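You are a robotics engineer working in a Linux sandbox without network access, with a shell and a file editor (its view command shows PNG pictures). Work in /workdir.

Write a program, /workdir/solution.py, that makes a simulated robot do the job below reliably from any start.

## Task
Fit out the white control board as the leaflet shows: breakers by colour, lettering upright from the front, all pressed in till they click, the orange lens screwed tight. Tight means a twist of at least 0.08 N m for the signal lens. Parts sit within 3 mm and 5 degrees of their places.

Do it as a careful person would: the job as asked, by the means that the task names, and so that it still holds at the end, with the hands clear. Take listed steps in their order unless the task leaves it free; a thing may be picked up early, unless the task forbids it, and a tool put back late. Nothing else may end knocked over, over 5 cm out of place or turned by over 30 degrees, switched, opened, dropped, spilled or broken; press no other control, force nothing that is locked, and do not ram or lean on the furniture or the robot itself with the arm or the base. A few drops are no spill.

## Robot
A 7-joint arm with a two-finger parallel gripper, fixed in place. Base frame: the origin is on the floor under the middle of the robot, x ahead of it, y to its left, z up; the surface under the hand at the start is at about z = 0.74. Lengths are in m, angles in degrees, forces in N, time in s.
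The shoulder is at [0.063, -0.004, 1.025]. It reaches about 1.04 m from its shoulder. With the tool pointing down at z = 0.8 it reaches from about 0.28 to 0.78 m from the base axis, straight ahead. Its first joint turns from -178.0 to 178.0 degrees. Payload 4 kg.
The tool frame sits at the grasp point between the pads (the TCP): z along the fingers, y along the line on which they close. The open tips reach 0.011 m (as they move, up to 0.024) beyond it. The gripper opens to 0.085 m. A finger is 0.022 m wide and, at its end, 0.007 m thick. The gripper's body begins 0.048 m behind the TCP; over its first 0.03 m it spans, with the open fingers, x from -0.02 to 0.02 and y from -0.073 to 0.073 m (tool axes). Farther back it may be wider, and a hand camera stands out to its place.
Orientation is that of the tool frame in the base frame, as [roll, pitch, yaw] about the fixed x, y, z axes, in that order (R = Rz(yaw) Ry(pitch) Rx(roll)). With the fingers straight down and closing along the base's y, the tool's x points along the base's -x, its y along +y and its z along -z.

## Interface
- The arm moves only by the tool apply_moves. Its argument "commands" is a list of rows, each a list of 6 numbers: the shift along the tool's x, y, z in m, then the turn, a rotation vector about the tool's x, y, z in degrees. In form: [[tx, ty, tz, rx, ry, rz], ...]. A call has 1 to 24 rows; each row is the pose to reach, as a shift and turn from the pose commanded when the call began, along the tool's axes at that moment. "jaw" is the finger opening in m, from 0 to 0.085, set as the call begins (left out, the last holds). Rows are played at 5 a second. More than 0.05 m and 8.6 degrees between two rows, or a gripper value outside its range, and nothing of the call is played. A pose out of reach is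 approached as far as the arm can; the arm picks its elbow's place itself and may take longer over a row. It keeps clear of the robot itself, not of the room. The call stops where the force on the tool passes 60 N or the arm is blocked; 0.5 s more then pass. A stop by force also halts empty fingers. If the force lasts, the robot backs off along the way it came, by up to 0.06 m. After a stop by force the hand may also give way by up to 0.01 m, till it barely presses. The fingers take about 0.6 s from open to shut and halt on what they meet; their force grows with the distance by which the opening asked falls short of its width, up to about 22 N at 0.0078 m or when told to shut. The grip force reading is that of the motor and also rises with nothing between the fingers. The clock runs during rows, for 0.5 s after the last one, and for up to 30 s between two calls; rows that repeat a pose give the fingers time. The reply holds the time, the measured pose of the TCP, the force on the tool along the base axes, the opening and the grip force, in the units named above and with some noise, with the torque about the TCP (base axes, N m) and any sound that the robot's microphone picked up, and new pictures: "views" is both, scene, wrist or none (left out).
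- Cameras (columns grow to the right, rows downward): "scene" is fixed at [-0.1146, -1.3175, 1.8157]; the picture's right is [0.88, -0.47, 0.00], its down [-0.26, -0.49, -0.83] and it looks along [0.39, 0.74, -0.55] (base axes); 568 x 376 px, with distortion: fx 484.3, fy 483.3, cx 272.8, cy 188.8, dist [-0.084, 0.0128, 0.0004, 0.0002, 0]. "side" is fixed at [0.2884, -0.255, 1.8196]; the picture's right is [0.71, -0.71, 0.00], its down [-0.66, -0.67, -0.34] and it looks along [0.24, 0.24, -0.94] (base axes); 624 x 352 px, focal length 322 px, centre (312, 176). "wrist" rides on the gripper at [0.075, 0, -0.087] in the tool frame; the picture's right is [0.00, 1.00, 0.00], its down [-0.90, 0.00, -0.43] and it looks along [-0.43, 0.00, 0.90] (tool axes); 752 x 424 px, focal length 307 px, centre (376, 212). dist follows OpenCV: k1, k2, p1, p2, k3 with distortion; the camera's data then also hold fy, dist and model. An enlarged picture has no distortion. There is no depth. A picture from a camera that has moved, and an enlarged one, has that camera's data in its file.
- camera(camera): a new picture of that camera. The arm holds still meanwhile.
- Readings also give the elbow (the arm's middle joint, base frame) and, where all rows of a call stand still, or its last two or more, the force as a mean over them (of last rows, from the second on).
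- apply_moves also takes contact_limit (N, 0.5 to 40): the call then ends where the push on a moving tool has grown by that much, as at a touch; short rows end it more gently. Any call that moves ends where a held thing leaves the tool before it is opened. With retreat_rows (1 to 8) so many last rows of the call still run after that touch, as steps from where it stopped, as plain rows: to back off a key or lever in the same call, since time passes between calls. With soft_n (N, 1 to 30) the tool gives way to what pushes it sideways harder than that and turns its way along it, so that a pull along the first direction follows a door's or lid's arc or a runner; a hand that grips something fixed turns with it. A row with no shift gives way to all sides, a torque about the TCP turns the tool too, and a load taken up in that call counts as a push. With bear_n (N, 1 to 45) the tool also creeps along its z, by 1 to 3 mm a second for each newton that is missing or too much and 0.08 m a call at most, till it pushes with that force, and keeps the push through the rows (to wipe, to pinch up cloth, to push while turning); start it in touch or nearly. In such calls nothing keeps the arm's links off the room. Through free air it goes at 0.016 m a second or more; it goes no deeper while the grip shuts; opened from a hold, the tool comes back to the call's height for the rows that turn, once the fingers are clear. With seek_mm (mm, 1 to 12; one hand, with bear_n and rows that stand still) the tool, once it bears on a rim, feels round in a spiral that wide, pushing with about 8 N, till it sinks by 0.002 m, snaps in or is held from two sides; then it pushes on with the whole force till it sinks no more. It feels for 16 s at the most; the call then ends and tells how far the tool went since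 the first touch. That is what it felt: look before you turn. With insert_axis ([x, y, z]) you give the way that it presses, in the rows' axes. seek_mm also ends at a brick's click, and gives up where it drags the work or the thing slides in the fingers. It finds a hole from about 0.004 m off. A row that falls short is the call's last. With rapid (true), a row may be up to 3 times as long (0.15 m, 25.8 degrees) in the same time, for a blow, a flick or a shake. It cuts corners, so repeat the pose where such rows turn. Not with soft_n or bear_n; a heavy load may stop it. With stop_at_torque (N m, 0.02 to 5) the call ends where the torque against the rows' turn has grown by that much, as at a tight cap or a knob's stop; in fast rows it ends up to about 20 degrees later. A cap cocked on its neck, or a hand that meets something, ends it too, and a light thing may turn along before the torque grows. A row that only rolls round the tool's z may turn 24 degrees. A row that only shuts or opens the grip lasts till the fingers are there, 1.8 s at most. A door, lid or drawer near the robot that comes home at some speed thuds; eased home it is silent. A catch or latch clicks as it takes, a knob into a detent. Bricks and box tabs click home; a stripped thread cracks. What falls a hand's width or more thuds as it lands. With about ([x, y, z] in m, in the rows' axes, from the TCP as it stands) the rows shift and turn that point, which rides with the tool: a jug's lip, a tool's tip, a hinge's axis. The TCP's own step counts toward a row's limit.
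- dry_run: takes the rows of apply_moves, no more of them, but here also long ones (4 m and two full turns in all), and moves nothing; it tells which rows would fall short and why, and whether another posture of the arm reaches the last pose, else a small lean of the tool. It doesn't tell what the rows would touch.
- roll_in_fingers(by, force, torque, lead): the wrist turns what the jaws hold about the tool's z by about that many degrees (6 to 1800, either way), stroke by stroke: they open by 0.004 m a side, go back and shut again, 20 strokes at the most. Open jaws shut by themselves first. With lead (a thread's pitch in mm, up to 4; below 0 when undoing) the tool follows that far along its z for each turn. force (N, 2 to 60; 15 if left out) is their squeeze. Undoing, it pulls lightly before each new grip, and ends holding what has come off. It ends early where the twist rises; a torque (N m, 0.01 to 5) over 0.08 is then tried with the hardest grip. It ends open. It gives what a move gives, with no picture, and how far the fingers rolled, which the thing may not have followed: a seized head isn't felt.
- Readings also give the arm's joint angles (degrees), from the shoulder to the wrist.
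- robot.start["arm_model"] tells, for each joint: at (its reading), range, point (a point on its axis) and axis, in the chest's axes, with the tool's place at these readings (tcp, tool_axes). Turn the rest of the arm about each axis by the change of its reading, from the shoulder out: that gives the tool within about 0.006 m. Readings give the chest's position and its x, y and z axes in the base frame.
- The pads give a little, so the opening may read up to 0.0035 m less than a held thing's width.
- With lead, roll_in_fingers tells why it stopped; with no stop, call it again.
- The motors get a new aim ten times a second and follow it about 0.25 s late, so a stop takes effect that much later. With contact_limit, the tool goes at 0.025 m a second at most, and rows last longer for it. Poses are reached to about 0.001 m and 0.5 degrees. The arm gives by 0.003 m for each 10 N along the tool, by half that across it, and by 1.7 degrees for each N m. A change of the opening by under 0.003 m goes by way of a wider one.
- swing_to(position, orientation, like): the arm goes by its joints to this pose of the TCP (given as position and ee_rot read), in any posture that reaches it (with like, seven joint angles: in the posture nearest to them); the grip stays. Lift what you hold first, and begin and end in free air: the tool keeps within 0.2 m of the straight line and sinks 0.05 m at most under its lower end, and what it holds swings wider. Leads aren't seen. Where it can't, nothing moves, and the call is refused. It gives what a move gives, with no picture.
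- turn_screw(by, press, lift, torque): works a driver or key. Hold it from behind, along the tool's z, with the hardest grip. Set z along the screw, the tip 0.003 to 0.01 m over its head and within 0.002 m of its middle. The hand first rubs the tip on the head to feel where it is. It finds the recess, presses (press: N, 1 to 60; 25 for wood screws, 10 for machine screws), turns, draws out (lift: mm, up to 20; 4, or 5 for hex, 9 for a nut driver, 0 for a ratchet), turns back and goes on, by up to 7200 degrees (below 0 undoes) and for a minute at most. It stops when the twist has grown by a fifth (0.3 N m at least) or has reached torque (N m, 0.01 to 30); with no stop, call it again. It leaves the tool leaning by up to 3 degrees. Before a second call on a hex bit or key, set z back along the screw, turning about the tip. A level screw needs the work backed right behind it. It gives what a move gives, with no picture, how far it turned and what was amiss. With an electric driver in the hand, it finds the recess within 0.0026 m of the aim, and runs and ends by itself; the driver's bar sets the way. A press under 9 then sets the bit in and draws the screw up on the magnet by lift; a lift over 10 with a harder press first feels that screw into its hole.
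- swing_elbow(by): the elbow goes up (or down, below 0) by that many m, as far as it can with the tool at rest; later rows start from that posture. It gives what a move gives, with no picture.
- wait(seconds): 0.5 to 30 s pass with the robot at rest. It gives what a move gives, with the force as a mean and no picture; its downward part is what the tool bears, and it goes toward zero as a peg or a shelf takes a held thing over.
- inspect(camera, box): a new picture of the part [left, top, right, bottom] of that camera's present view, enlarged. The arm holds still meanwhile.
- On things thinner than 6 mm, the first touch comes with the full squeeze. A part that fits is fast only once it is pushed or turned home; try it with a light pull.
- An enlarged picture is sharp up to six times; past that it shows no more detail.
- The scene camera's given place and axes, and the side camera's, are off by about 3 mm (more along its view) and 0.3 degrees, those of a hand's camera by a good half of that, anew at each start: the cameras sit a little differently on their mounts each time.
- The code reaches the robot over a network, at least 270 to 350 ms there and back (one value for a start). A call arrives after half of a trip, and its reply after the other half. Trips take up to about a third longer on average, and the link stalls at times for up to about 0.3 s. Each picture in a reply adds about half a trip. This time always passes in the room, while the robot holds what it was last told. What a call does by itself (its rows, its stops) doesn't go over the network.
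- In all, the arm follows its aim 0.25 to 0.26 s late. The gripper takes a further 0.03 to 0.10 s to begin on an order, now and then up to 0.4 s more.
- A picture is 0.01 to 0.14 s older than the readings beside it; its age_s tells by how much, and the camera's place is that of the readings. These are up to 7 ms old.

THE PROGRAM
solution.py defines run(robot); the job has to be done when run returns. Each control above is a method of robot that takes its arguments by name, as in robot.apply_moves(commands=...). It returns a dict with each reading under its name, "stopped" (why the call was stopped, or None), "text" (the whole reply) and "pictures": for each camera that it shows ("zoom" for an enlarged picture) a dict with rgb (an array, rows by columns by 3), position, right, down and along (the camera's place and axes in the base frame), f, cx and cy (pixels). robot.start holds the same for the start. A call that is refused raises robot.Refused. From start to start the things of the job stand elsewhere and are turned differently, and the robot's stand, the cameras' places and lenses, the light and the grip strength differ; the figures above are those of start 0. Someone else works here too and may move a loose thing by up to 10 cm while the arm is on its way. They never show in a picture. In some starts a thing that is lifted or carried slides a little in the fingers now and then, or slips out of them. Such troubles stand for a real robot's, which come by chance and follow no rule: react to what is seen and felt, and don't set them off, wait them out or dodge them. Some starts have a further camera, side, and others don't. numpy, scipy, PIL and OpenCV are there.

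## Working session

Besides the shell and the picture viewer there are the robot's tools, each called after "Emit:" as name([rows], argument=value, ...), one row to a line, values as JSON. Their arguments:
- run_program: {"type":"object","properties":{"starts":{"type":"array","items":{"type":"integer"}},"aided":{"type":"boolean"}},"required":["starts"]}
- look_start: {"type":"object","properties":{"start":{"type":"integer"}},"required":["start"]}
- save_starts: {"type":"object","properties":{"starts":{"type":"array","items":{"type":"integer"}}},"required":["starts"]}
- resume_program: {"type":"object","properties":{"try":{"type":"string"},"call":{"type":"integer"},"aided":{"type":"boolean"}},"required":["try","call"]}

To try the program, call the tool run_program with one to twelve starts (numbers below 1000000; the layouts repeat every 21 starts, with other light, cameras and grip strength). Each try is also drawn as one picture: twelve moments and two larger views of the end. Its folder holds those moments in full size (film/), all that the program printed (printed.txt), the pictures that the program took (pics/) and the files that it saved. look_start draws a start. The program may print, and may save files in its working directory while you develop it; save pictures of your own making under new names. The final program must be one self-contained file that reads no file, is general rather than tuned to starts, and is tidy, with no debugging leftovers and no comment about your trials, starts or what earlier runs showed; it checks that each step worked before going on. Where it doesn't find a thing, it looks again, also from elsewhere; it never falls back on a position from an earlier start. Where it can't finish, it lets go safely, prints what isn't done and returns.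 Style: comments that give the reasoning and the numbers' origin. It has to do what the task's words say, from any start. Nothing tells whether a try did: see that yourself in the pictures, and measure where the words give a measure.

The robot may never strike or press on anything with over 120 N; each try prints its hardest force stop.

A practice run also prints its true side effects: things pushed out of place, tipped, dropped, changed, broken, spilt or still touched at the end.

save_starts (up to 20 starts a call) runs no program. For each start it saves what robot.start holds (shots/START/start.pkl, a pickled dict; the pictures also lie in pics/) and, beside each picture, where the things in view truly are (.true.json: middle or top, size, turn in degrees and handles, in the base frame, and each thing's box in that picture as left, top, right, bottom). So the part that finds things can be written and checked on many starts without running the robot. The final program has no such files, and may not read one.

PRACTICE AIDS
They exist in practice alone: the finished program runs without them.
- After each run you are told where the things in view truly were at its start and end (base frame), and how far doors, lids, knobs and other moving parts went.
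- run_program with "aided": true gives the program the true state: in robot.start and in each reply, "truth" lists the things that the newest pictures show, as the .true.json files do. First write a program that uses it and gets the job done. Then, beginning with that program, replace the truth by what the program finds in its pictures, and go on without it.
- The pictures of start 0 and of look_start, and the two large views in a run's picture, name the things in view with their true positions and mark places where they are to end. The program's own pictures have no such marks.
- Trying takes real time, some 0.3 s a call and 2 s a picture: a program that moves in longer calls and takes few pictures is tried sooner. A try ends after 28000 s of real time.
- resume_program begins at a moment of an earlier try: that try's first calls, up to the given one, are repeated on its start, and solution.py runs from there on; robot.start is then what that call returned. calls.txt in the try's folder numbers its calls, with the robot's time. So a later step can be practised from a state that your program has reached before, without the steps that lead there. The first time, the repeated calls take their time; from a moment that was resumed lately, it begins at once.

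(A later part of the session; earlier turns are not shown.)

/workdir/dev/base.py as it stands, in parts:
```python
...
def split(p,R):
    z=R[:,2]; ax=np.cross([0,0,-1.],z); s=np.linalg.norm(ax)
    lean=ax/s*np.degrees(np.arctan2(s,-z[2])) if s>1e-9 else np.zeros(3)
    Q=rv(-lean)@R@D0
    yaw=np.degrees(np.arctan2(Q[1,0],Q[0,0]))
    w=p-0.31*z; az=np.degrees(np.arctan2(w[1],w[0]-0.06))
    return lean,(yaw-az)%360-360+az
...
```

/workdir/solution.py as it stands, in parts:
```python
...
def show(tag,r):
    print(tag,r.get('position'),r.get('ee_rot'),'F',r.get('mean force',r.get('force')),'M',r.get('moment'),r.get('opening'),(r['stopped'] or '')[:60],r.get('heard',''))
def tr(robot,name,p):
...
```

View /workdir/m1.png

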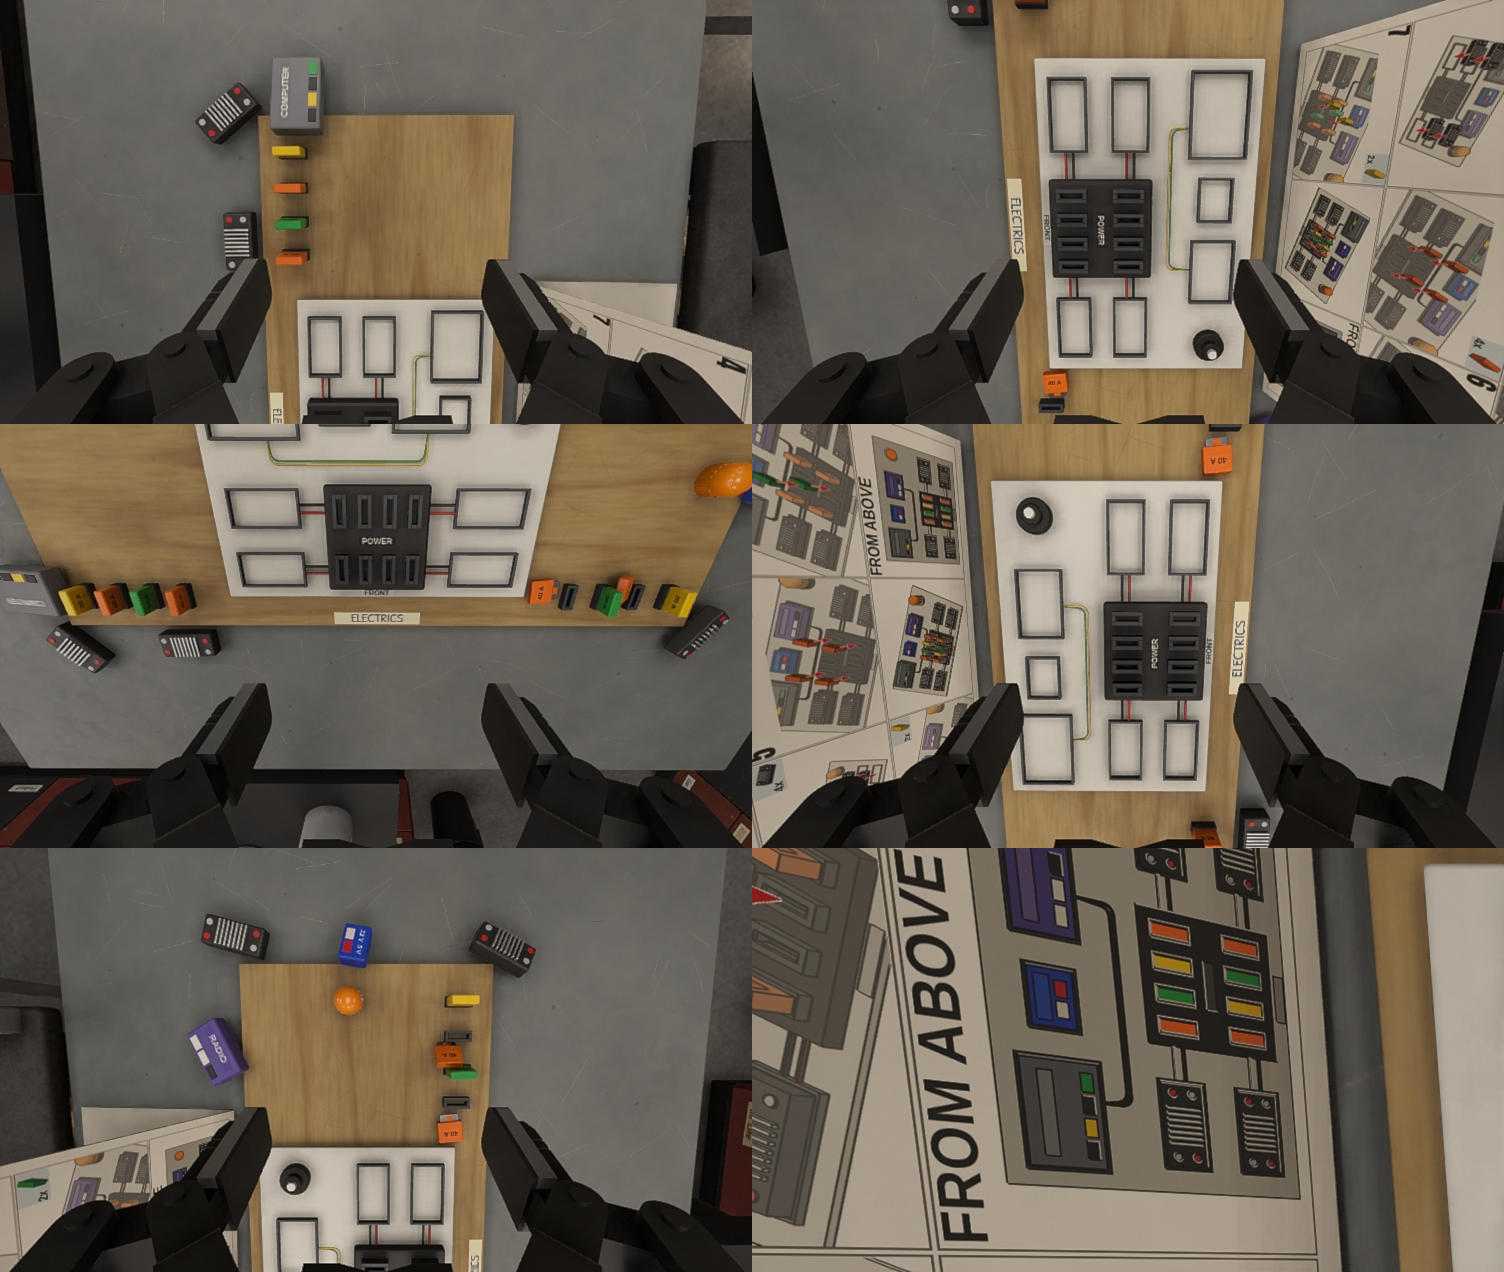

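View /workdir/m.png

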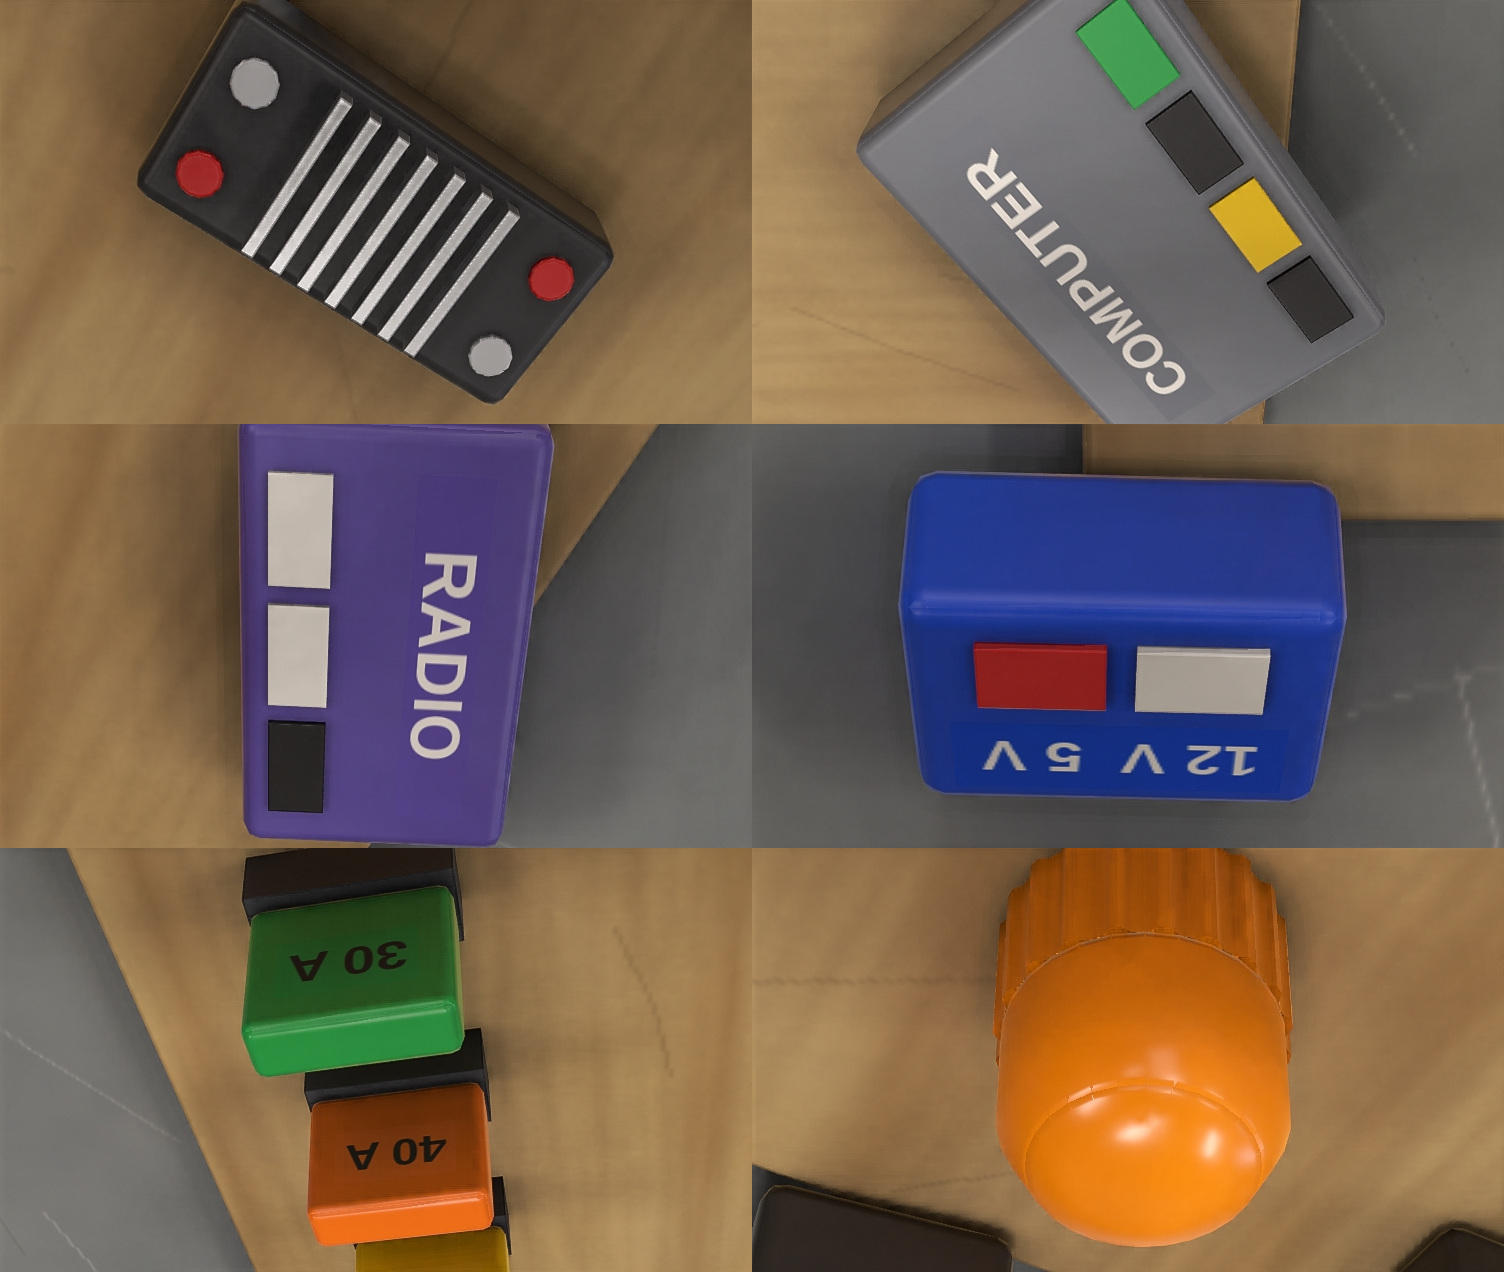

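```bash
cd /workdir; cat > dev/lay.py <<'E'
import json,glob,pickle,sys,numpy as np
def layout(s):
    T={}
    for f in glob.glob(f'/workdir/shots/{s}/pics/*.true.json'):
        for t in json.load(open(f))['things']:
            T[(t['name'],tuple(t['centre']))]=t
    return [T[k] for k in sorted(T)]
def boardB(T):
    br=[t for t in T if 'breaker' in t['name'] and t['tilt']==0 and t['yaw']==-90 and abs(t['centre'][2]-.77)<.0011]
    x=np.median([t['centre'][0] for t in br])+0.068
    ym=np.mean([max(t['centre'][1] for t in br),min(t['centre'][1] for t in br)])
    off={'gre':[.275],'yel':[.355],'ora':[.235,.315]}
    c=[t['centre'][1]-np.sign(t['centre'][1]-ym)*off[t['name'][:3]][0] for t in br if t['name'][:3]!='ora']
    return np.array([x,np.median(c)])
if __name__=='__main__':
  for s in range(21):
    T=layout(s); B=boardB(T)
    o=[]
    for t in T:
        if 'breaker' in t['name'] and t['tilt']==0 and t['yaw']==-90 and abs(t['centre'][2]-.77)<.0011: continue
        n=t['name'].split(); n=(n[0][0].upper() if 'breaker' in t['name'] else n[1][:3])
        c=np.array(t['centre'])
        o.append(f"{n}({(c[0]-B[0])*1e3:.0f},{(c[1]-B[1])*1e3:.0f},{c[2]*1e3-700:.0f} y{t['yaw']:.0f}"+(f" t{t['tilt']}" if t['tilt'] else '')+')')
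    print(s,len(T),B.round(3),' '.join(o))
E
python3 dev/lay.py; python3 -c "
import json;print(json.load(open('shots/3/pics/000_scene.true.json'))['things'][:3])" 2>/dev/null || ls shots/3/pics
```

```text
0 16 [0.58 0.01] com(103,371,63 y-143) rad(168,-275,61 y-63) len(85,-343,70 y16) con(-0,352,63 y11) con(33,273,63 y-4) con(85,-432,58 y-79 t10) con(178,-378,63 y1) reg(-106,-411,57 y179 t30)
1 16 [ 0.68 -0.04] G(-66,255,68 y-78) O(-58,199,56 y138 t90) com(43,272,63 y104) rad(5,-413,59 y-131 t13) len(86,-362,70 y86) con(-155,-293,52 y89) con(-128,-147,59 y-106 t16) con(-75,427,59 y-41 t11) con(220,305,52 y-94) reg(-127,-369,56 y86 t24)
2 16 [ 0.58 -0.04] com(9,261,63 y100) rad(-46,-425,50 y4) len(60,-355,70 y-90) con(-158,-171,52 y46) con(-154,87,52 y-92) con(-123,-324,58 y-90 t27) con(-112,415,58 y36 t26) reg(205,-274,57 y-64 t18)
3 16 [0.58 0.21] G(-75,296,63 y90 t53) O(-68,318,71 y-90 t13) com(-65,443,58 y-49 t7) rad(184,-334,61 y57) len(105,-367,70 y-160) con(-163,-150,52 y-99) con(-159,-1,52 y93) con(24,342,63 y-14) con(48,-428,52 y-176) reg(-151,-226,50 y78)
4 16 [ 0.58 -0.09] O(-88,210,56 y-123 t90) com(53,386,63 y47) rad(-43,-443,50 y-124) len(60,-355,70 y-90) con(-162,37,52 y67) con(-152,-343,52 y88) con(37,293,63 y-15) con(172,297,63 y130) reg(226,-252,50 y175)
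5 16 [ 0.58 -0.09] O(-54,206,56 y-104 t90) com(116,386,63 y131) rad(-151,-148,56 y-39 t8) len(56,-364,70 y36) con(-155,-229,52 y175) con(28,285,63 y146) con(37,-234,63 y149) con(129,262,63 y-104) reg(-158,-343,50 y51) Y(-30,-355,56 y-180 t90)
6 16 [ 0.58 -0.09] G(-59,296,63 y-90 t53) O(-68,318,71 y-90 t14) O(-52,213,56 y-177 t90) com(123,368,63 y-171) rad(104,-437,56 y114 t9) len(60,-355,70 y-90) con(-148,-246,52 y-104) con(-146,290,58 y-143 t9) con(16,429,52 y160) con(235,-356,52 y8) reg(215,-255,55 y-114 t22) Y(-57,-373,68 y88)
7 16 [ 0.58 -0.09] G(-68,-274,71 y-88 t5) O(-61,-204,56 y93 t90) O(-55,-295,64 y-88 t49) com(-60,418,60 y90 t11) rad(216,-296,57 y117 t11) len(60,-355,70 y-90) con(-144,401,52 y-140) con(-136,251,52 y91) con(-117,-415,58 y152 t23) con(192,-430,52 y165) reg(52,-418,57 y79 t17)
8 16 [ 0.58 -0.19] com(181,273,63 y-132) rad(-136,-125,56 y104 t18) len(156,-358,70 y88) con(-162,-351,52 y-4) con(-161,58,52 y9) con(73,370,63 y-20) con(92,-425,59 y51 t11) reg(-55,-430,50 y80) Y(-92,379,56 y-99 t90) Y(-85,-383,56 y-93 t90)
9 16 [ 0.63 -0.09] O(-53,206,56 y-38 t90) com(47,398,63 y103) rad(161,-373,61 y56) len(80,-342,70 y33) con(-162,-80,52 y-145) con(-160,297,52 y-66) con(-116,436,52 y143) con(71,-421,52 y-5) reg(-125,-378,57 y-116 t18)
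10 16 [ 0.58 -0.09] com(-110,443,52 y28) rad(125,-234,61 y42) len(60,-355,70 y-90) con(-138,-382,52 y-77) con(-135,204,52 y-92) con(23,414,60 y44 t14) con(220,-389,58 y126 t10) reg(42,-247,61 y58)
11 16 [0.58 0.11] com(21,270,63 y156) rad(197,-302,60 y160 t15) len(115,-374,70 y-43) con(-167,-345,52 y54) con(-60,409,61 y21 t19) con(34,-396,63 y20) con(161,361,63 y165) reg(217,-404,50 y-107)
12 16 [ 0.58 -0.14] O(-123,338,50 y177 t107) com(183,318,63 y35) rad(-146,-203,56 y-13 t9) len(50,-359,70 y152) con(-163,-118,52 y-58) con(-75,439,52 y47) con(10,436,58 y71 t10) con(186,-276,63 y120) reg(17,-265,61 y-150)
13 16 [0.58 0.01] com(188,297,63 y105) rad(-95,-443,50 y127) len(60,-355,70 y-90) con(-164,-146,52 y143) con(-133,365,59 y55 t12) con(7,-445,52 y106) con(40,362,63 y10) reg(102,-228,61 y133) Y(-48,-422,45 y-141 t90)
14 16 [0.58 0.11] O(-85,195,56 y-106 t90) com(27,409,61 y160 t14) rad(-161,-249,50 y-27) len(60,-355,70 y-90) con(-158,45,52 y92) con(69,-236,63 y-135) con(90,-430,58 y103 t10) con(145,365,63 y122) reg(238,-252,50 y-22)
15 16 [ 0.58 -0.09] G(-68,-278,71 y-90 t14) O(-63,-256,63 y-90 t53) com(164,348,63 y-141) rad(193,-267,61 y-53 t17) len(43,-340,70 y68) con(-135,-421,52 y-4) con(-59,414,58 y-180 t25) con(39,237,63 y84) con(112,-396,63 y81) reg(232,-368,50 y106)
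16 16 [0.58 0.11] com(168,284,63 y-45) rad(27,-443,50 y148) len(136,-360,70 y92) con(-152,-95,52 y-44) con(-56,-436,58 y-105 t10) con(16,256,63 y-68) con(63,389,63 y-140) reg(-156,-238,50 y87) Y(-31,347,56 y176 t90)
17 16 [0.58 0.01] com(179,281,63 y10) rad(231,-304,50 y-22) len(113,-346,70 y-66) con(-167,237,52 y-92) con(-115,-418,59 y115 t28) con(83,316,63 y-174) con(133,-277,63 y-174) reg(-25,-441,50 y66)
18 16 [ 0.58 -0.09] O(-165,258,45 y-175 t90) com(138,303,63 y5) rad(-51,-440,56 y-127 t10) len(60,-355,70 y-90) con(-160,-289,52 y91) con(-11,-259,63 y65) con(-0,260,63 y-86) con(32,379,63 y-12) reg(171,-327,61 y45)
19 16 [ 0.58 -0.09] com(11,387,63 y32) rad(58,-235,61 y91) len(60,-355,70 y-90) con(-144,275,52 y-59) con(-46,-454,52 y-49) con(122,377,63 y-144) con(131,-429,58 y35 t11) reg(209,-282,50 y88)
20 16 [ 0.58 -0.04] O(-61,205,56 y126 t90) com(-158,219,58 y-42 t7) rad(212,-417,57 y-75 t13) len(60,-355,70 y-90) con(-149,-206,52 y-47) con(1,393,63 y22) con(120,233,63 y-69) con(221,-316,52 y-100) reg(21,-425,56 y40 t13)
[{'name': 'orange breaker', 'centre': [0.512, 0.445, 0.77], 'size': [0.01, 0.03, 0.034], 'yaw': -90.0, 'tilt': 0, 'foot_top_z': [0.753, 0.787], 'box': [223, 148, 232, 157]}, {'name': 'green breaker', 'centre': [0.512, -0.065, 0.77], 'size': [0.01, 0.03, 0.034], 'yaw': -90.0, 'tilt': 0, 'foot_top_z': [0.753, 0.787], 'box': [279, 274, 293, 286]}, {'name': 'yellow breaker', 'centre': [0.512, 0.565, 0.77], 'size': [0.01, 0.03, 0.034], 'yaw': -90.0, 'tilt': 0, 'foot_top_z': [0.753, 0.787], 'box': [214, 127, 223, 136]}]
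```

```bash
cd /workdir; df -h . | tail -1; du -sh runs shots; ls runs/009_start7 | head -30; ls runs/009_start7/pics | head -5; cat runs/009_start7/pics/*_wrist.json | head -c 700; echo; grep '^go' runs/009_start7/printed.txt | cut -c1-170; python3 - <<'E'
import pickle
st=pickle.load(open('shots/5/start.pkl','rb'))
print(st['arm_model'])
print({k:v for k,v in st['pictures']['wrist'].items() if k!='rgb'})
import numpy as np
for s in (0,1,2,7,21,22):
    st=pickle.load(open(f'shots/{s}/start.pkl','rb')); w=st['pictures']['wrist']; print(s,w['f'],w['cx'],w['cy'],w['rgb'].shape,st['joint angles'])
E
```

```text
/dev/vda        252G  1.7G   80G   2% /
208M	runs
74M	shots
calls.txt
film
film.png
g0.pkl
g1.pkl
leaf.pkl
o0a.pkl
o0b.pkl
o1a.pkl
o1b.pkl
o2a.pkl
o2b.pkl
o3a.pkl
o3b.pkl
pics
printed.txt
solution.py
v0.pkl
v1.pkl
v2.pkl
v3.pkl
v4.pkl
000_scene.json
000_scene.png
000_side.json
000_side.png
000_wrist.json
{"position": [0.3803, -0.0675, 1.1547], "right": [-0.0004, 1.0, -0.0001], "down": [0.9021, 0.0003, 0.4315], "along": [0.4315, 0.0001, -0.9021], "f": 306.8, "cx": 376.0, "cy": 212.0, "age_s": 0.103}{"position": [0.6161, 0.0408, 1.113], "right": [-0.3551, -0.9149, -0.1923], "down": [-0.8441, 0.2254, 0.4866], "along": [-0.4017, 0.3351, -0.8523], "f": 306.8, "cx": 376.0, "cy": 212.0, "age_s": 0.092}{"position": [0.6094, 0.2311, 1.117], "right": [1.0, -0.0027, -0.0019], "down": [-0.0024, -0.9955, 0.0946], "along": [-0.0021, -0.0946, -0.9955], "f": 306.8, "cx": 376.0, "cy": 212.0, "age_s": 0.093}{"position": [0.6094, -0.009, 1.0977], "right": [1.0, -0.0001, 0.0019], "down": [-0.0004, -0.9836, 0.18
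go [0.608 0.189 1.011] -90 err mm [ 0.4  0.5 -0.6] [ 0.   0.2 -0.1] [15.7, 36.2, 13.9, 66.0, -28.7, 78.5, 91.1]
go [ 0.608 -0.06   0.995] -90 err mm [ 0.8  0.4 -0.1] [ 0.1 -0.1 -0. ] [-6.4, 38.2, 16.2, 64.1, -24.2, 84.7, 113.2]
go [ 0.554 -0.09   1.031] -180 err mm [0.1 0.1 0.6] [ 0.2 -0.2  0. ] [14.5, 30.7, 43.5, 74.7, -21.0, 82.3, 27.6]
go [ 0.608 -0.12   0.995] -270 err mm [-0.4  0.9 -0.1] [ 0.1 -0.3  0.1] [26.8, 47.3, 68.4, 70.1, -30.8, 80.1, -57.0]
go [ 0.608 -0.369  1.011] -270 err mm [ 0.  -1.1  1.5] [-0.   0.  -0.1] [-3.9, 53.2, 64.8, 50.9, -33.7, 81.4, -41.5]
go [ 0.495 -0.341  0.871] -236 err mm [-0.2  1.1 -0.2] [ 0.1 -0.1  0.2] [-7.2, 39.9, 44.8, 97.3, -35.9, 41.8, 9.9]
go [ 0.522 -0.387  0.883] -146 err mm [ 0.6 -0.3  0.3] [0.  0.  0.3] [-24.6, 51.4, 24.7, 59.9, -9.8, 74.3, 77.9]
go [ 0.482 -0.32   0.878] -235 err mm [ 0.5 -0.   0.2] [ 0.1 -0.   0. ] [-5.1, 36.7, 44.8, 101.3, -34.0, 40.3, 9.3]
go [ 0.509 -0.366  0.89 ] -145 err mm [ 0.4 -0.6  0.1] [-0.  -0.3  0. ] [-23.0, 47.5, 23.8, 66.5, -8.2, 71.2, 77.4]
go [ 0.484 -0.253  0.863] -230 err mm [ 0.2 -0.3  0.5] [ 0.  -0.2  0.1] [1.3, 33.8, 42.2, 109.2, -33.4, 33.6, 9.7]
go [ 0.516 -0.296  0.875] -140 err mm [ 0.6 -0.2  0.3] [0. 0. 0.] [-16.3, 43.9, 21.5, 76.4, -5.7, 64.8, 75.5]
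go [0.468 0.317 0.867] -168 err mm [ 0.2 -0.4  0.4] [ 0.  0. -0.] [61.9, 33.3, 29.2, 103.4, -15.9, 34.1, -14.3]
go [0.521 0.325 0.879] -78 err mm [-0.  -0.3 -0.3] [ 0.2  0.1 -0.2] [42.4, 45.8, 5.3, 69.5, 5.3, 69.4, 61.5]
go [ 0.325 -0.277  1.026] -116 err mm [-0.8 -0.6 -0.6] [-0.1 -0.1  0.1] [13.3, 15.4, 35.6, 110.4, 35.8, 65.1, 68.0]
go [ 0.325 -0.277  1.026] -206 err mm [0.2 0.1 0.2] [-0.1 -0.   0.1] [-7.1, 14.4, 50.0, 98.4, -11.5, 72.4, 34.0]
{'at': [-10.76, 19.67, -46.1, 90.93, 14.49, 75.59, 142.69], 'range': [[-175.0, 175.0], [-126.0, 126.0], [-175.0, 175.0], [2.0, 145.0], [-175.0, 175.0], [-117.0, 117.0], [-175.0, 175.0]], 'point': [[0.06, 0.0, -0.1284], [0.059, -0.0053, 0.0], [0.1274, -0.0248, 0.1981], [0.1935, -0.0328, 0.3978], [0.3507, 0.0947, 0.3475], [0.4322, 0.157, 0.3211], [0.4321, 0.1572, 0.1537]], 'axis': [[0.0, 0.0, 1.0], [0.1867, 0.9824, 0.0], [-0.3307, 0.0628, -0.9416], [-0.5372, 0.8078, 0.2426], [-0.7705, -0.587, 0.2486], [-0.606, 0.7955, 0.0002], [-0.0001, -0.0003, 1.0]], 'slides': [False, False, False, False, False, False, False], 'tcp': [0.4321, 0.1572, 0.0116], 'tool_axes': [[-1.0, 0.0002, -0.0001], [0.0002, 1.0, 0.0003], [0.0001, 0.0003, -1.0]]}
{'position': array([0.357 , 0.1579, 1.1229]), 'right': array([2.0e-04, 1.0e+00, 1.3e-03]), 'down': array([ 9.027e-01, -6.000e-04,  4.303e-01]), 'along': array([ 0.4303,  0.0011, -0.9027]), 'f': 306.8, 'cx': 376.0, 'cy': 212.0, 'age_s': 0.035}
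0 306.8 376.0 212.0 (424, 752, 3) [33.8, 14.5, -9.9, 84.1, 2.5, 81.7, 136.2]
1 306.8 376.0 212.0 (424, 752, 3) [-27.0, 23.8, -65.4, 84.5, 21.6, 85.4, 141.7]
2 306.8 376.0 212.0 (424, 752, 3) [48.7, 34.1, 90.2, 94.2, -34.1, 86.6, -136.2]
7 306.8 376.0 212.0 (424, 752, 3) [44.7, 33.9, 93.0, 89.7, -33.9, 91.9, -132.3]
21 306.8 376.0 212.0 (424, 752, 3) [-29.2, 35.1, -62.6, 81.4, 31.1, 82.0, 146.7]
22 306.8 376.0 212.0 (424, 752, 3) [-32.2, 41.1, -67.4, 82.7, 37.9, 81.1, 144.2]
```

```bash
cd /workdir; python3 - <<'E'
import sys; sys.path.insert(0,'dev')
from lay import *
for s in (0,21,1,22):
    T=layout(s); st=pickle.load(open(f'shots/{s}/start.pkl','rb'))
    print(s,boardB(T),st['position'],[(t['name'][6:10],t['centre']) for t in T if 'breaker' not in t['name']][:4])
E
cat runs/008_start0/calls.txt | head -20; python3 - <<'E'
import pickle
r=pickle.load(open('/workdir/runs/010_start19/comp0.pkl','rb'))
print(r.keys()); print(r['text'])
E
```

```text
0 [0.58 0.01] [0.3695, 0.2736, 1.0776] [('comp', [0.683, 0.381, 0.763]), ('radi', [0.748, -0.265, 0.761]), (' len', [0.665, -0.333, 0.77]), ('cont', [0.58, 0.362, 0.763])]
21 [0.58 0.01] [0.5209, 0.0523, 1.0222] [('comp', [0.683, 0.381, 0.763]), ('radi', [0.748, -0.265, 0.761]), (' len', [0.665, -0.333, 0.77]), ('cont', [0.58, 0.362, 0.763])]
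1 [ 0.68 -0.04] [0.4449, 0.1167, 1.0801] [('comp', [0.723, 0.232, 0.763]), ('radi', [0.685, -0.453, 0.759]), (' len', [0.766, -0.402, 0.77]), ('cont', [0.525, -0.333, 0.752])]
22 [ 0.68 -0.04] [0.5351, 0.0335, 0.9918] [('comp', [0.723, 0.232, 0.763]), ('radi', [0.685, -0.453, 0.759]), (' len', [0.766, -0.402, 0.77]), ('cont', [0.525, -0.333, 0.752])]
1 3.2 s apply_moves
2 6.4 s apply_moves
3 7.7 s apply_moves
4 8.7 s apply_moves
5 10.3 s apply_moves
6 12.4 s apply_moves
7 12.7 s camera
8 16.1 s apply_moves
9 17.3 s apply_moves
10 18.3 s apply_moves
11 18.6 s inspect
12 19.8 s apply_moves
13 20.8 s apply_moves
14 21.9 s apply_moves
15 22.9 s apply_moves
16 23.9 s apply_moves
17 24.9 s apply_moves
18 25.9 s apply_moves
19 26.9 s apply_moves
20 28.0 s apply_moves
dict_keys(['stopped', 'text', 'taken', 'truth', 'pictures', 'pose'])
taken
```

```bash
mkdir -p /workdir/src; cd /workdir; cat > src/a_base.py <<'E'
"""Fit out the control board as its leaflet shows.

The hand camera finds the board and the loose parts by fitting models of them
to its pictures. Each part is then gripped, measured again in the fingers, set
into its place and pressed till it clicks; the lens is screwed on instead.

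Lengths are in mm and angles in degrees; only the Arm class talks metres.
A pose is a 4 x 4 matrix, and most helpers also take a stack of them.
"""
import itertools

import cv2
import numpy as np
from scipy.spatial.transform import Rotation

EX, EY, EZ = np.eye(3)


class Trouble(Exception):
    """A step did not work; the message says what was seen or felt."""


# ---------------------------------------------------------------- geometry

def turn(vector):
    """Rotation matrix of a rotation vector in degrees."""
    vector = np.array(vector, float)
    flat = Rotation.from_rotvec(vector.reshape(-1, 3), degrees=True)
    return flat.as_matrix().reshape(vector.shape[:-1] + (3, 3))


def turn_vector(R):
    return Rotation.from_matrix(np.array(R)).as_rotvec(degrees=True)


def about(axis, angle):
    return turn(np.asarray(angle, float)[..., None] * axis)


def pose(R=np.eye(3), p=np.zeros(3)):
    R, p = np.asarray(R, float), np.asarray(p, float)
    T = np.zeros(np.broadcast_shapes(R.shape[:-2], p.shape[:-1]) + (4, 4))
    T[..., :3, :3], T[..., :3, 3], T[..., 3, 3] = R, p, 1
    return T


def inverse(T):
    R = np.swapaxes(T[..., :3, :3], -1, -2)
    return pose(R, -(R @ T[..., :3, 3:])[..., 0])


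def place(T, points):
    """Points of a frame, seen from outside it."""
    return points @ np.swapaxes(T[..., :3, :3], -1, -2) + T[..., None, :3, 3]


def shifted(T, by):
    return pose(T[..., :3, :3], T[..., :3, 3] + by)


def turned(T, R, pivot):
    """T turned by R (outer axes) about a point."""
    arm = (T[..., :3, 3] - pivot)[..., None]
    return pose(R @ T[..., :3, :3], pivot + (R @ arm)[..., 0])


def length(v):
    return np.linalg.norm(v, axis=-1)


def unit(v):
    return v / np.maximum(length(v), 1e-9)[..., None]


def angle_between(a, b):
    return np.degrees(np.arctan2(length(np.cross(a, b)), np.sum(a * b, -1)))


def swing(a, b):
    """Rotation vector of the shortest turn from direction a to direction b."""
    return unit(np.cross(a, b)) * angle_between(a, b)[..., None]


def difference(A, B):
    """How far two poses are apart, in mm and in degrees."""
    return (length(A[:3, 3] - B[:3, 3]),
            length(turn_vector(A[:3, :3].T @ B[:3, :3])))


def wrap(angle):
    return (angle + 180) % 360 - 180


# --------------------------------------------------------------------- arm

# Link lengths as the arm model at the start gives them.
SHOULDER = np.array([60.0, 0.0, 1025.0])
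UPPER_ARM, FOREARM, WRIST_TO_TCP = 420.8, 314.3, 309.5
# The stated 0.78 m with the tool down puts the wrist 725 mm from the shoulder;
# a little is kept in hand for corrections.
REACH = 717.0
# Joints 6 and 7 end at 117 and 175 degrees.
BEND_LIMIT, ROLL_LIMIT = 108.0, 165.0
TOOL_DOWN = np.diag([-1.0, 1.0, -1.0])
# Just under the 50 mm and 8.6 degrees that a row may take.
ROW_MM, ROW_DEG, ROWS_A_CALL = 47.0, 8.2, 24


def tool_down(yaw, pitch=0.0):
    """Fingers down; a positive pitch tips them away from the camera's side."""
    return about(EZ, yaw) @ about(EY, -pitch) @ TOOL_DOWN


def wrist_of(T):
    return T[..., :3, 3] - WRIST_TO_TCP * T[..., :3, 2] - SHOULDER


def wrist_joints(T):
    """Joints 6 and 7 for a tool pose, with the elbow straight up."""
    wrist = wrist_of(T)
    span = np.clip(length(wrist), 200, UPPER_ARM + FOREARM - 0.1)
    ahead = unit(wrist)
    up = unit(EZ - ahead * ahead[..., 2:])
    along = (span ** 2 + UPPER_ARM ** 2 - FOREARM ** 2) / (2 * span)
    rise = np.sqrt(UPPER_ARM ** 2 - along ** 2)
    forearm = unit(ahead * (span - along)[..., None] - up * rise[..., None])
    hinge = np.cross(T[..., :3, 2], forearm)
    roll = np.arctan2(-np.sum(hinge * T[..., :3, 0], -1),
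                      np.sum(hinge * T[..., :3, 1], -1))
    return angle_between(forearm, T[..., :3, 2]), np.degrees(roll)


def reachable(T, slack=0.0):
    bend, roll = wrist_joints(T)
    return ((length(wrist_of(T)) <= REACH + slack) & (np.abs(roll) <= ROLL_LIMIT + slack)
            & (bend <= BEND_LIMIT + slack) & (bend >= 15 - slack))


def within_reach(T):
    """T drawn towards the shoulder, at its height, till the arm reaches it."""
    wrist = wrist_of(T)
    room = np.sqrt(np.maximum(REACH ** 2 - wrist[..., 2] ** 2, 0))
    level = wrist * [1, 1, 0]
    return shifted(T, -unit(level) * np.maximum(length(level) - room, 0)[..., None])


def lean_and_yaw(T):
    lean = swing(-EZ, T[:3, 2])
    upright = turn(-lean) @ T[:3, :3] @ TOOL_DOWN
    return lean, np.degrees(np.arctan2(upright[1, 0], upright[0, 0]))


def line(A, B, roll=None, step=ROW_MM):
    """Row poses from A to B. Given joint 7 at A, the hand yaws the way round
    that keeps that joint furthest from its ends; otherwise the short way."""
    (lean_a, yaw_a), (lean_b, yaw_b) = lean_and_yaw(A), lean_and_yaw(B)
    shift, tip = B[:3, 3] - A[:3, 3], lean_b - lean_a
    short = wrap(yaw_b - yaw_a)

    def rows(yaw):
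        # Lean and yaw partly add up, by the sine of half the lean.
        mix = np.sin(np.radians(max(length(lean_a), length(lean_b))) / 2)
        sweep = np.sqrt(tip @ tip + yaw ** 2 + 2 * mix * length(tip) * abs(yaw))
        count = int(np.ceil(max(length(shift) / step, sweep / ROW_DEG, 1e-6)))
        t = np.arange(1, count + 1) / count
        R = turn(lean_a + tip * t[:, None]) @ about(EZ, yaw_a + yaw * t) @ TOOL_DOWN
        return pose(R, A[:3, 3] + shift * t[:, None])

    if roll is None:
        return rows(short)
    ways = [rows(short), rows(short - np.copysign(360, short))]
    return min(ways, key=lambda way: abs(roll_after(way, roll)))


def roll_after(path, roll):
    """Joint 7 at the end of a path that begins with it at roll."""
    return np.unwrap(np.r_[roll, wrist_joints(path)[1]], period=360)[-1]


class Arm:
    """The robot's calls, in mm and in base-frame poses."""

    def __init__(self, robot):
        self.robot = robot
        self.sounds = []
        self.note(robot.start)

    def note(self, reply):
        self.reply = reply
        R = Rotation.from_euler('xyz', reply['ee_rot'], degrees=True).as_matrix()
        self.pose = pose(R, 1000 * np.array(reply['position']))
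        self.opening = 1000 * reply['opening']
        self.force = np.array(reply.get('mean force', reply['force']))
        self.roll = reply['joint angles'][6]
        self.stopped = reply.get('stopped')
        if reply.get('heard'):
            self.sounds.append(str(reply['heard']))

    def play(self, path, hold=0, jaw=None, picture=False, **options):
        """Play poses as rows, taken from where the tool is measured to be.
        Returns why the robot stopped early, or None."""
        path = list(path) + [path[-1]] * hold
        if jaw is not None:
            options['jaw'] = float(np.clip(jaw, 0, 85)) / 1000
        origin = self.pose
        while path:
            chunk, path = np.array(path[:ROWS_A_CALL]), path[ROWS_A_CALL:]
            steps = inverse(origin) @ chunk
            rows = np.c_[steps[:, :3, 3] / 1000, turn_vector(steps[:, :3, :3])]
            views = 'wrist' if picture and not path else 'none'
            self.note(self.robot.apply_moves(commands=rows.tolist(), views=views, **options))
            if self.stopped:
                break
            origin = chunk[-1] if difference(chunk[-1], self.pose)[0] < 8 else self.pose
        return self.stopped

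    def move(self, goal, step=ROW_MM, **options):
        return self.play(line(self.pose, goal, step=step), **options)

    def shift(self, by, **options):
        return self.move(shifted(self.pose, by), **options)
E
cat > dev/rec.py <<'E'


# ---- dev only
import pickle as _pk, time as _time
class _Rec:
    def __init__(s, robot):
        s._r = robot; s.Refused = robot.Refused; s._n = 0; s._f = open('log.pkl', 'wb'); s.truth = None
        s.start = s._keep('start', {}, robot.start)
    def _keep(s, name, kw, r):
        q = dict(r)
        if r.get('pictures'):
            q['pictures'] = {k: dict(v, rgb=cv2.imencode('.png', v['rgb'])[1].tobytes()) for k, v in r['pictures'].items() if k in ('wrist', 'zoom')}
        _pk.dump((name, kw, q), s._f); s._f.flush(); s._n += 1
        if r.get('truth'): s.truth = r['truth']
        return {k: v for k, v in r.items() if k != 'truth'}
    def mark(s, *a):
        _pk.dump(('mark', a, {}), s._f); s._f.flush()
    def __getattr__(s, name):
        f = getattr(s._r, name)
        return lambda **kw: s._keep(name, kw, f(**kw))
_run = run
def run(robot):
    t = _time.time(); c = _time.process_time()
    r = _Rec(robot)
    try: _run(r)
    finally: print('calls', r._n, 'real %.0f cpu %.0f' % (_time.time() - t, _time.process_time() - c))
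E
cat > dev/e5.py <<'E'
CAMP=np.array([75.,0,-87])
def run(robot):
    a=Arm(robot); T=robot.truth
    def go(G,**kw):
        G=within_reach(G); path=within_reach(line(a.pose,G,a.roll)); s=a.play(path,**kw)
        d=difference(G,a.pose); j=a.reply['joint angles']; b,r=wrist_joints(G)
        print('go',s,'%.1f %.1f'%d,'j3 %.0f j6 %.0f/%.0f j7 %.0f/%.0f'%(j[2],j[5],b,j[6],r)) if d[0]>3 or s else robot.mark('joints',j,b,r)
    a.shift([0,0,max(0,1100-a.pose[2,3])])
    R=tool_down(-180,-25); robot.mark('high'); go(pose(R,np.array([620,0,1270])-R@CAMP),hold=2,picture=True)
    br=[t for t in T if 'breaker' in t['name'] and t['tilt']==0 and t['yaw']==-90 and abs(t['centre'][2]-.77)<.0011]
    x=np.median([t['centre'][0] for t in br])+0.068
    ym=np.mean([max(t['centre'][1] for t in br),min(t['centre'][1] for t in br)])
    y=np.median([t['centre'][1]-np.sign(t['centre'][1]-ym)*{'gre':.275,'yel':.355}[t['name'][:3]] for t in br if t['name'][:3]!='ora'])
    C=np.array([x*1e3+48,y*1e3,758]); robot.mark('B',x*1e3,y*1e3)
    for k,(dx,dy,h,yaw,pit) in enumerate([(-20,320,360,-90,-20),(-20,80,340,-90,-15),(-60,0,330,-180,-12),(-20,-80,340,-270,-15),(-20,-320,360,-270,-20)]):
        R=tool_down(yaw,pit); robot.mark('survey',k); go(pose(R,C+[dx,dy,h]-R@CAMP),hold=2,picture=True)
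        if k==3:
            c=a.reply['pictures']['wrist']; d=(C+[185,-125,30])/1e3-c['position']; u,v=376+306.8*(d@c['right'])/(d@c['along']),212+306.8*(d@c['down'])/(d@c['along'])
            robot.mark('leaf'); robot.inspect(camera='wrist',box=[max(0,u-94),max(0,v-53),max(0,u-94)+188,max(0,v-53)+106])
    odd=[t for t in T if t['tilt']>0 or 'breaker' not in t['name']]
    for k,t in enumerate(sorted(odd,key=lambda t:t['centre'][1])):
        P=np.array(t['centre'])*1e3; az=np.degrees(np.arctan2(P[1],P[0]))
        yaw=min([t['yaw']+180*i for i in range(-3,3)],key=lambda y:abs(y-az+180)) if 'breaker' not in t['name'] else az-180
        G=pose(tool_down(yaw),P+[0,0,105])
        out=unit(P*[1,1,0])
        while length(wrist_of(G))>REACH: G=turned(G,turn(swing(-EZ,out)/90*2),P)
        if k and abs(P[1]-last[1])>250: go(pose(a.pose[:3,:3],[500,a.pose[1,3],950])); go(pose(G[:3,:3],[500,P[1],950]))
        last=P
        robot.mark('close',t); go(G,hold=2,picture=True,jaw=85 if 'comp' in t['name'] else 55)
        if k%3==0:
            e=[]
            for i in range(3):
                e.append((a.pose[:3,3]-G[:3,3]).round(1).tolist()+turn_vector(a.pose[:3,:3]@G[:3,:3].T).round(1).tolist()); a.move(G,hold=1)
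            robot.mark('settle',e)
E
cat src/a_base.py dev/e5.py dev/rec.py > solution.py; python3 - <<'E'
import sys; sys.path.insert(0,'/workdir/src')
from a_base import *
for p,y,pi in [((608,189,1011),-90,-20),((554,-90,1031),-180,0),((369,273,1077),0,0),((608,-120,995),-270,-15),((521,325,879),-78,10)]:
    print(wrist_joints(pose(tool_down(y,pi),p)))
E
```

```text
(np.float64(75.99496814894246), np.float64(85.96992093635939))
(np.float64(79.31319683538315), np.float64(10.325258216927482))
(np.float64(81.42447061558914), np.float64(138.53955916854994))
(np.float64(75.79426879138032), np.float64(-89.56810235131769))
(np.float64(69.85483754080191), np.float64(58.3631055622524))
```

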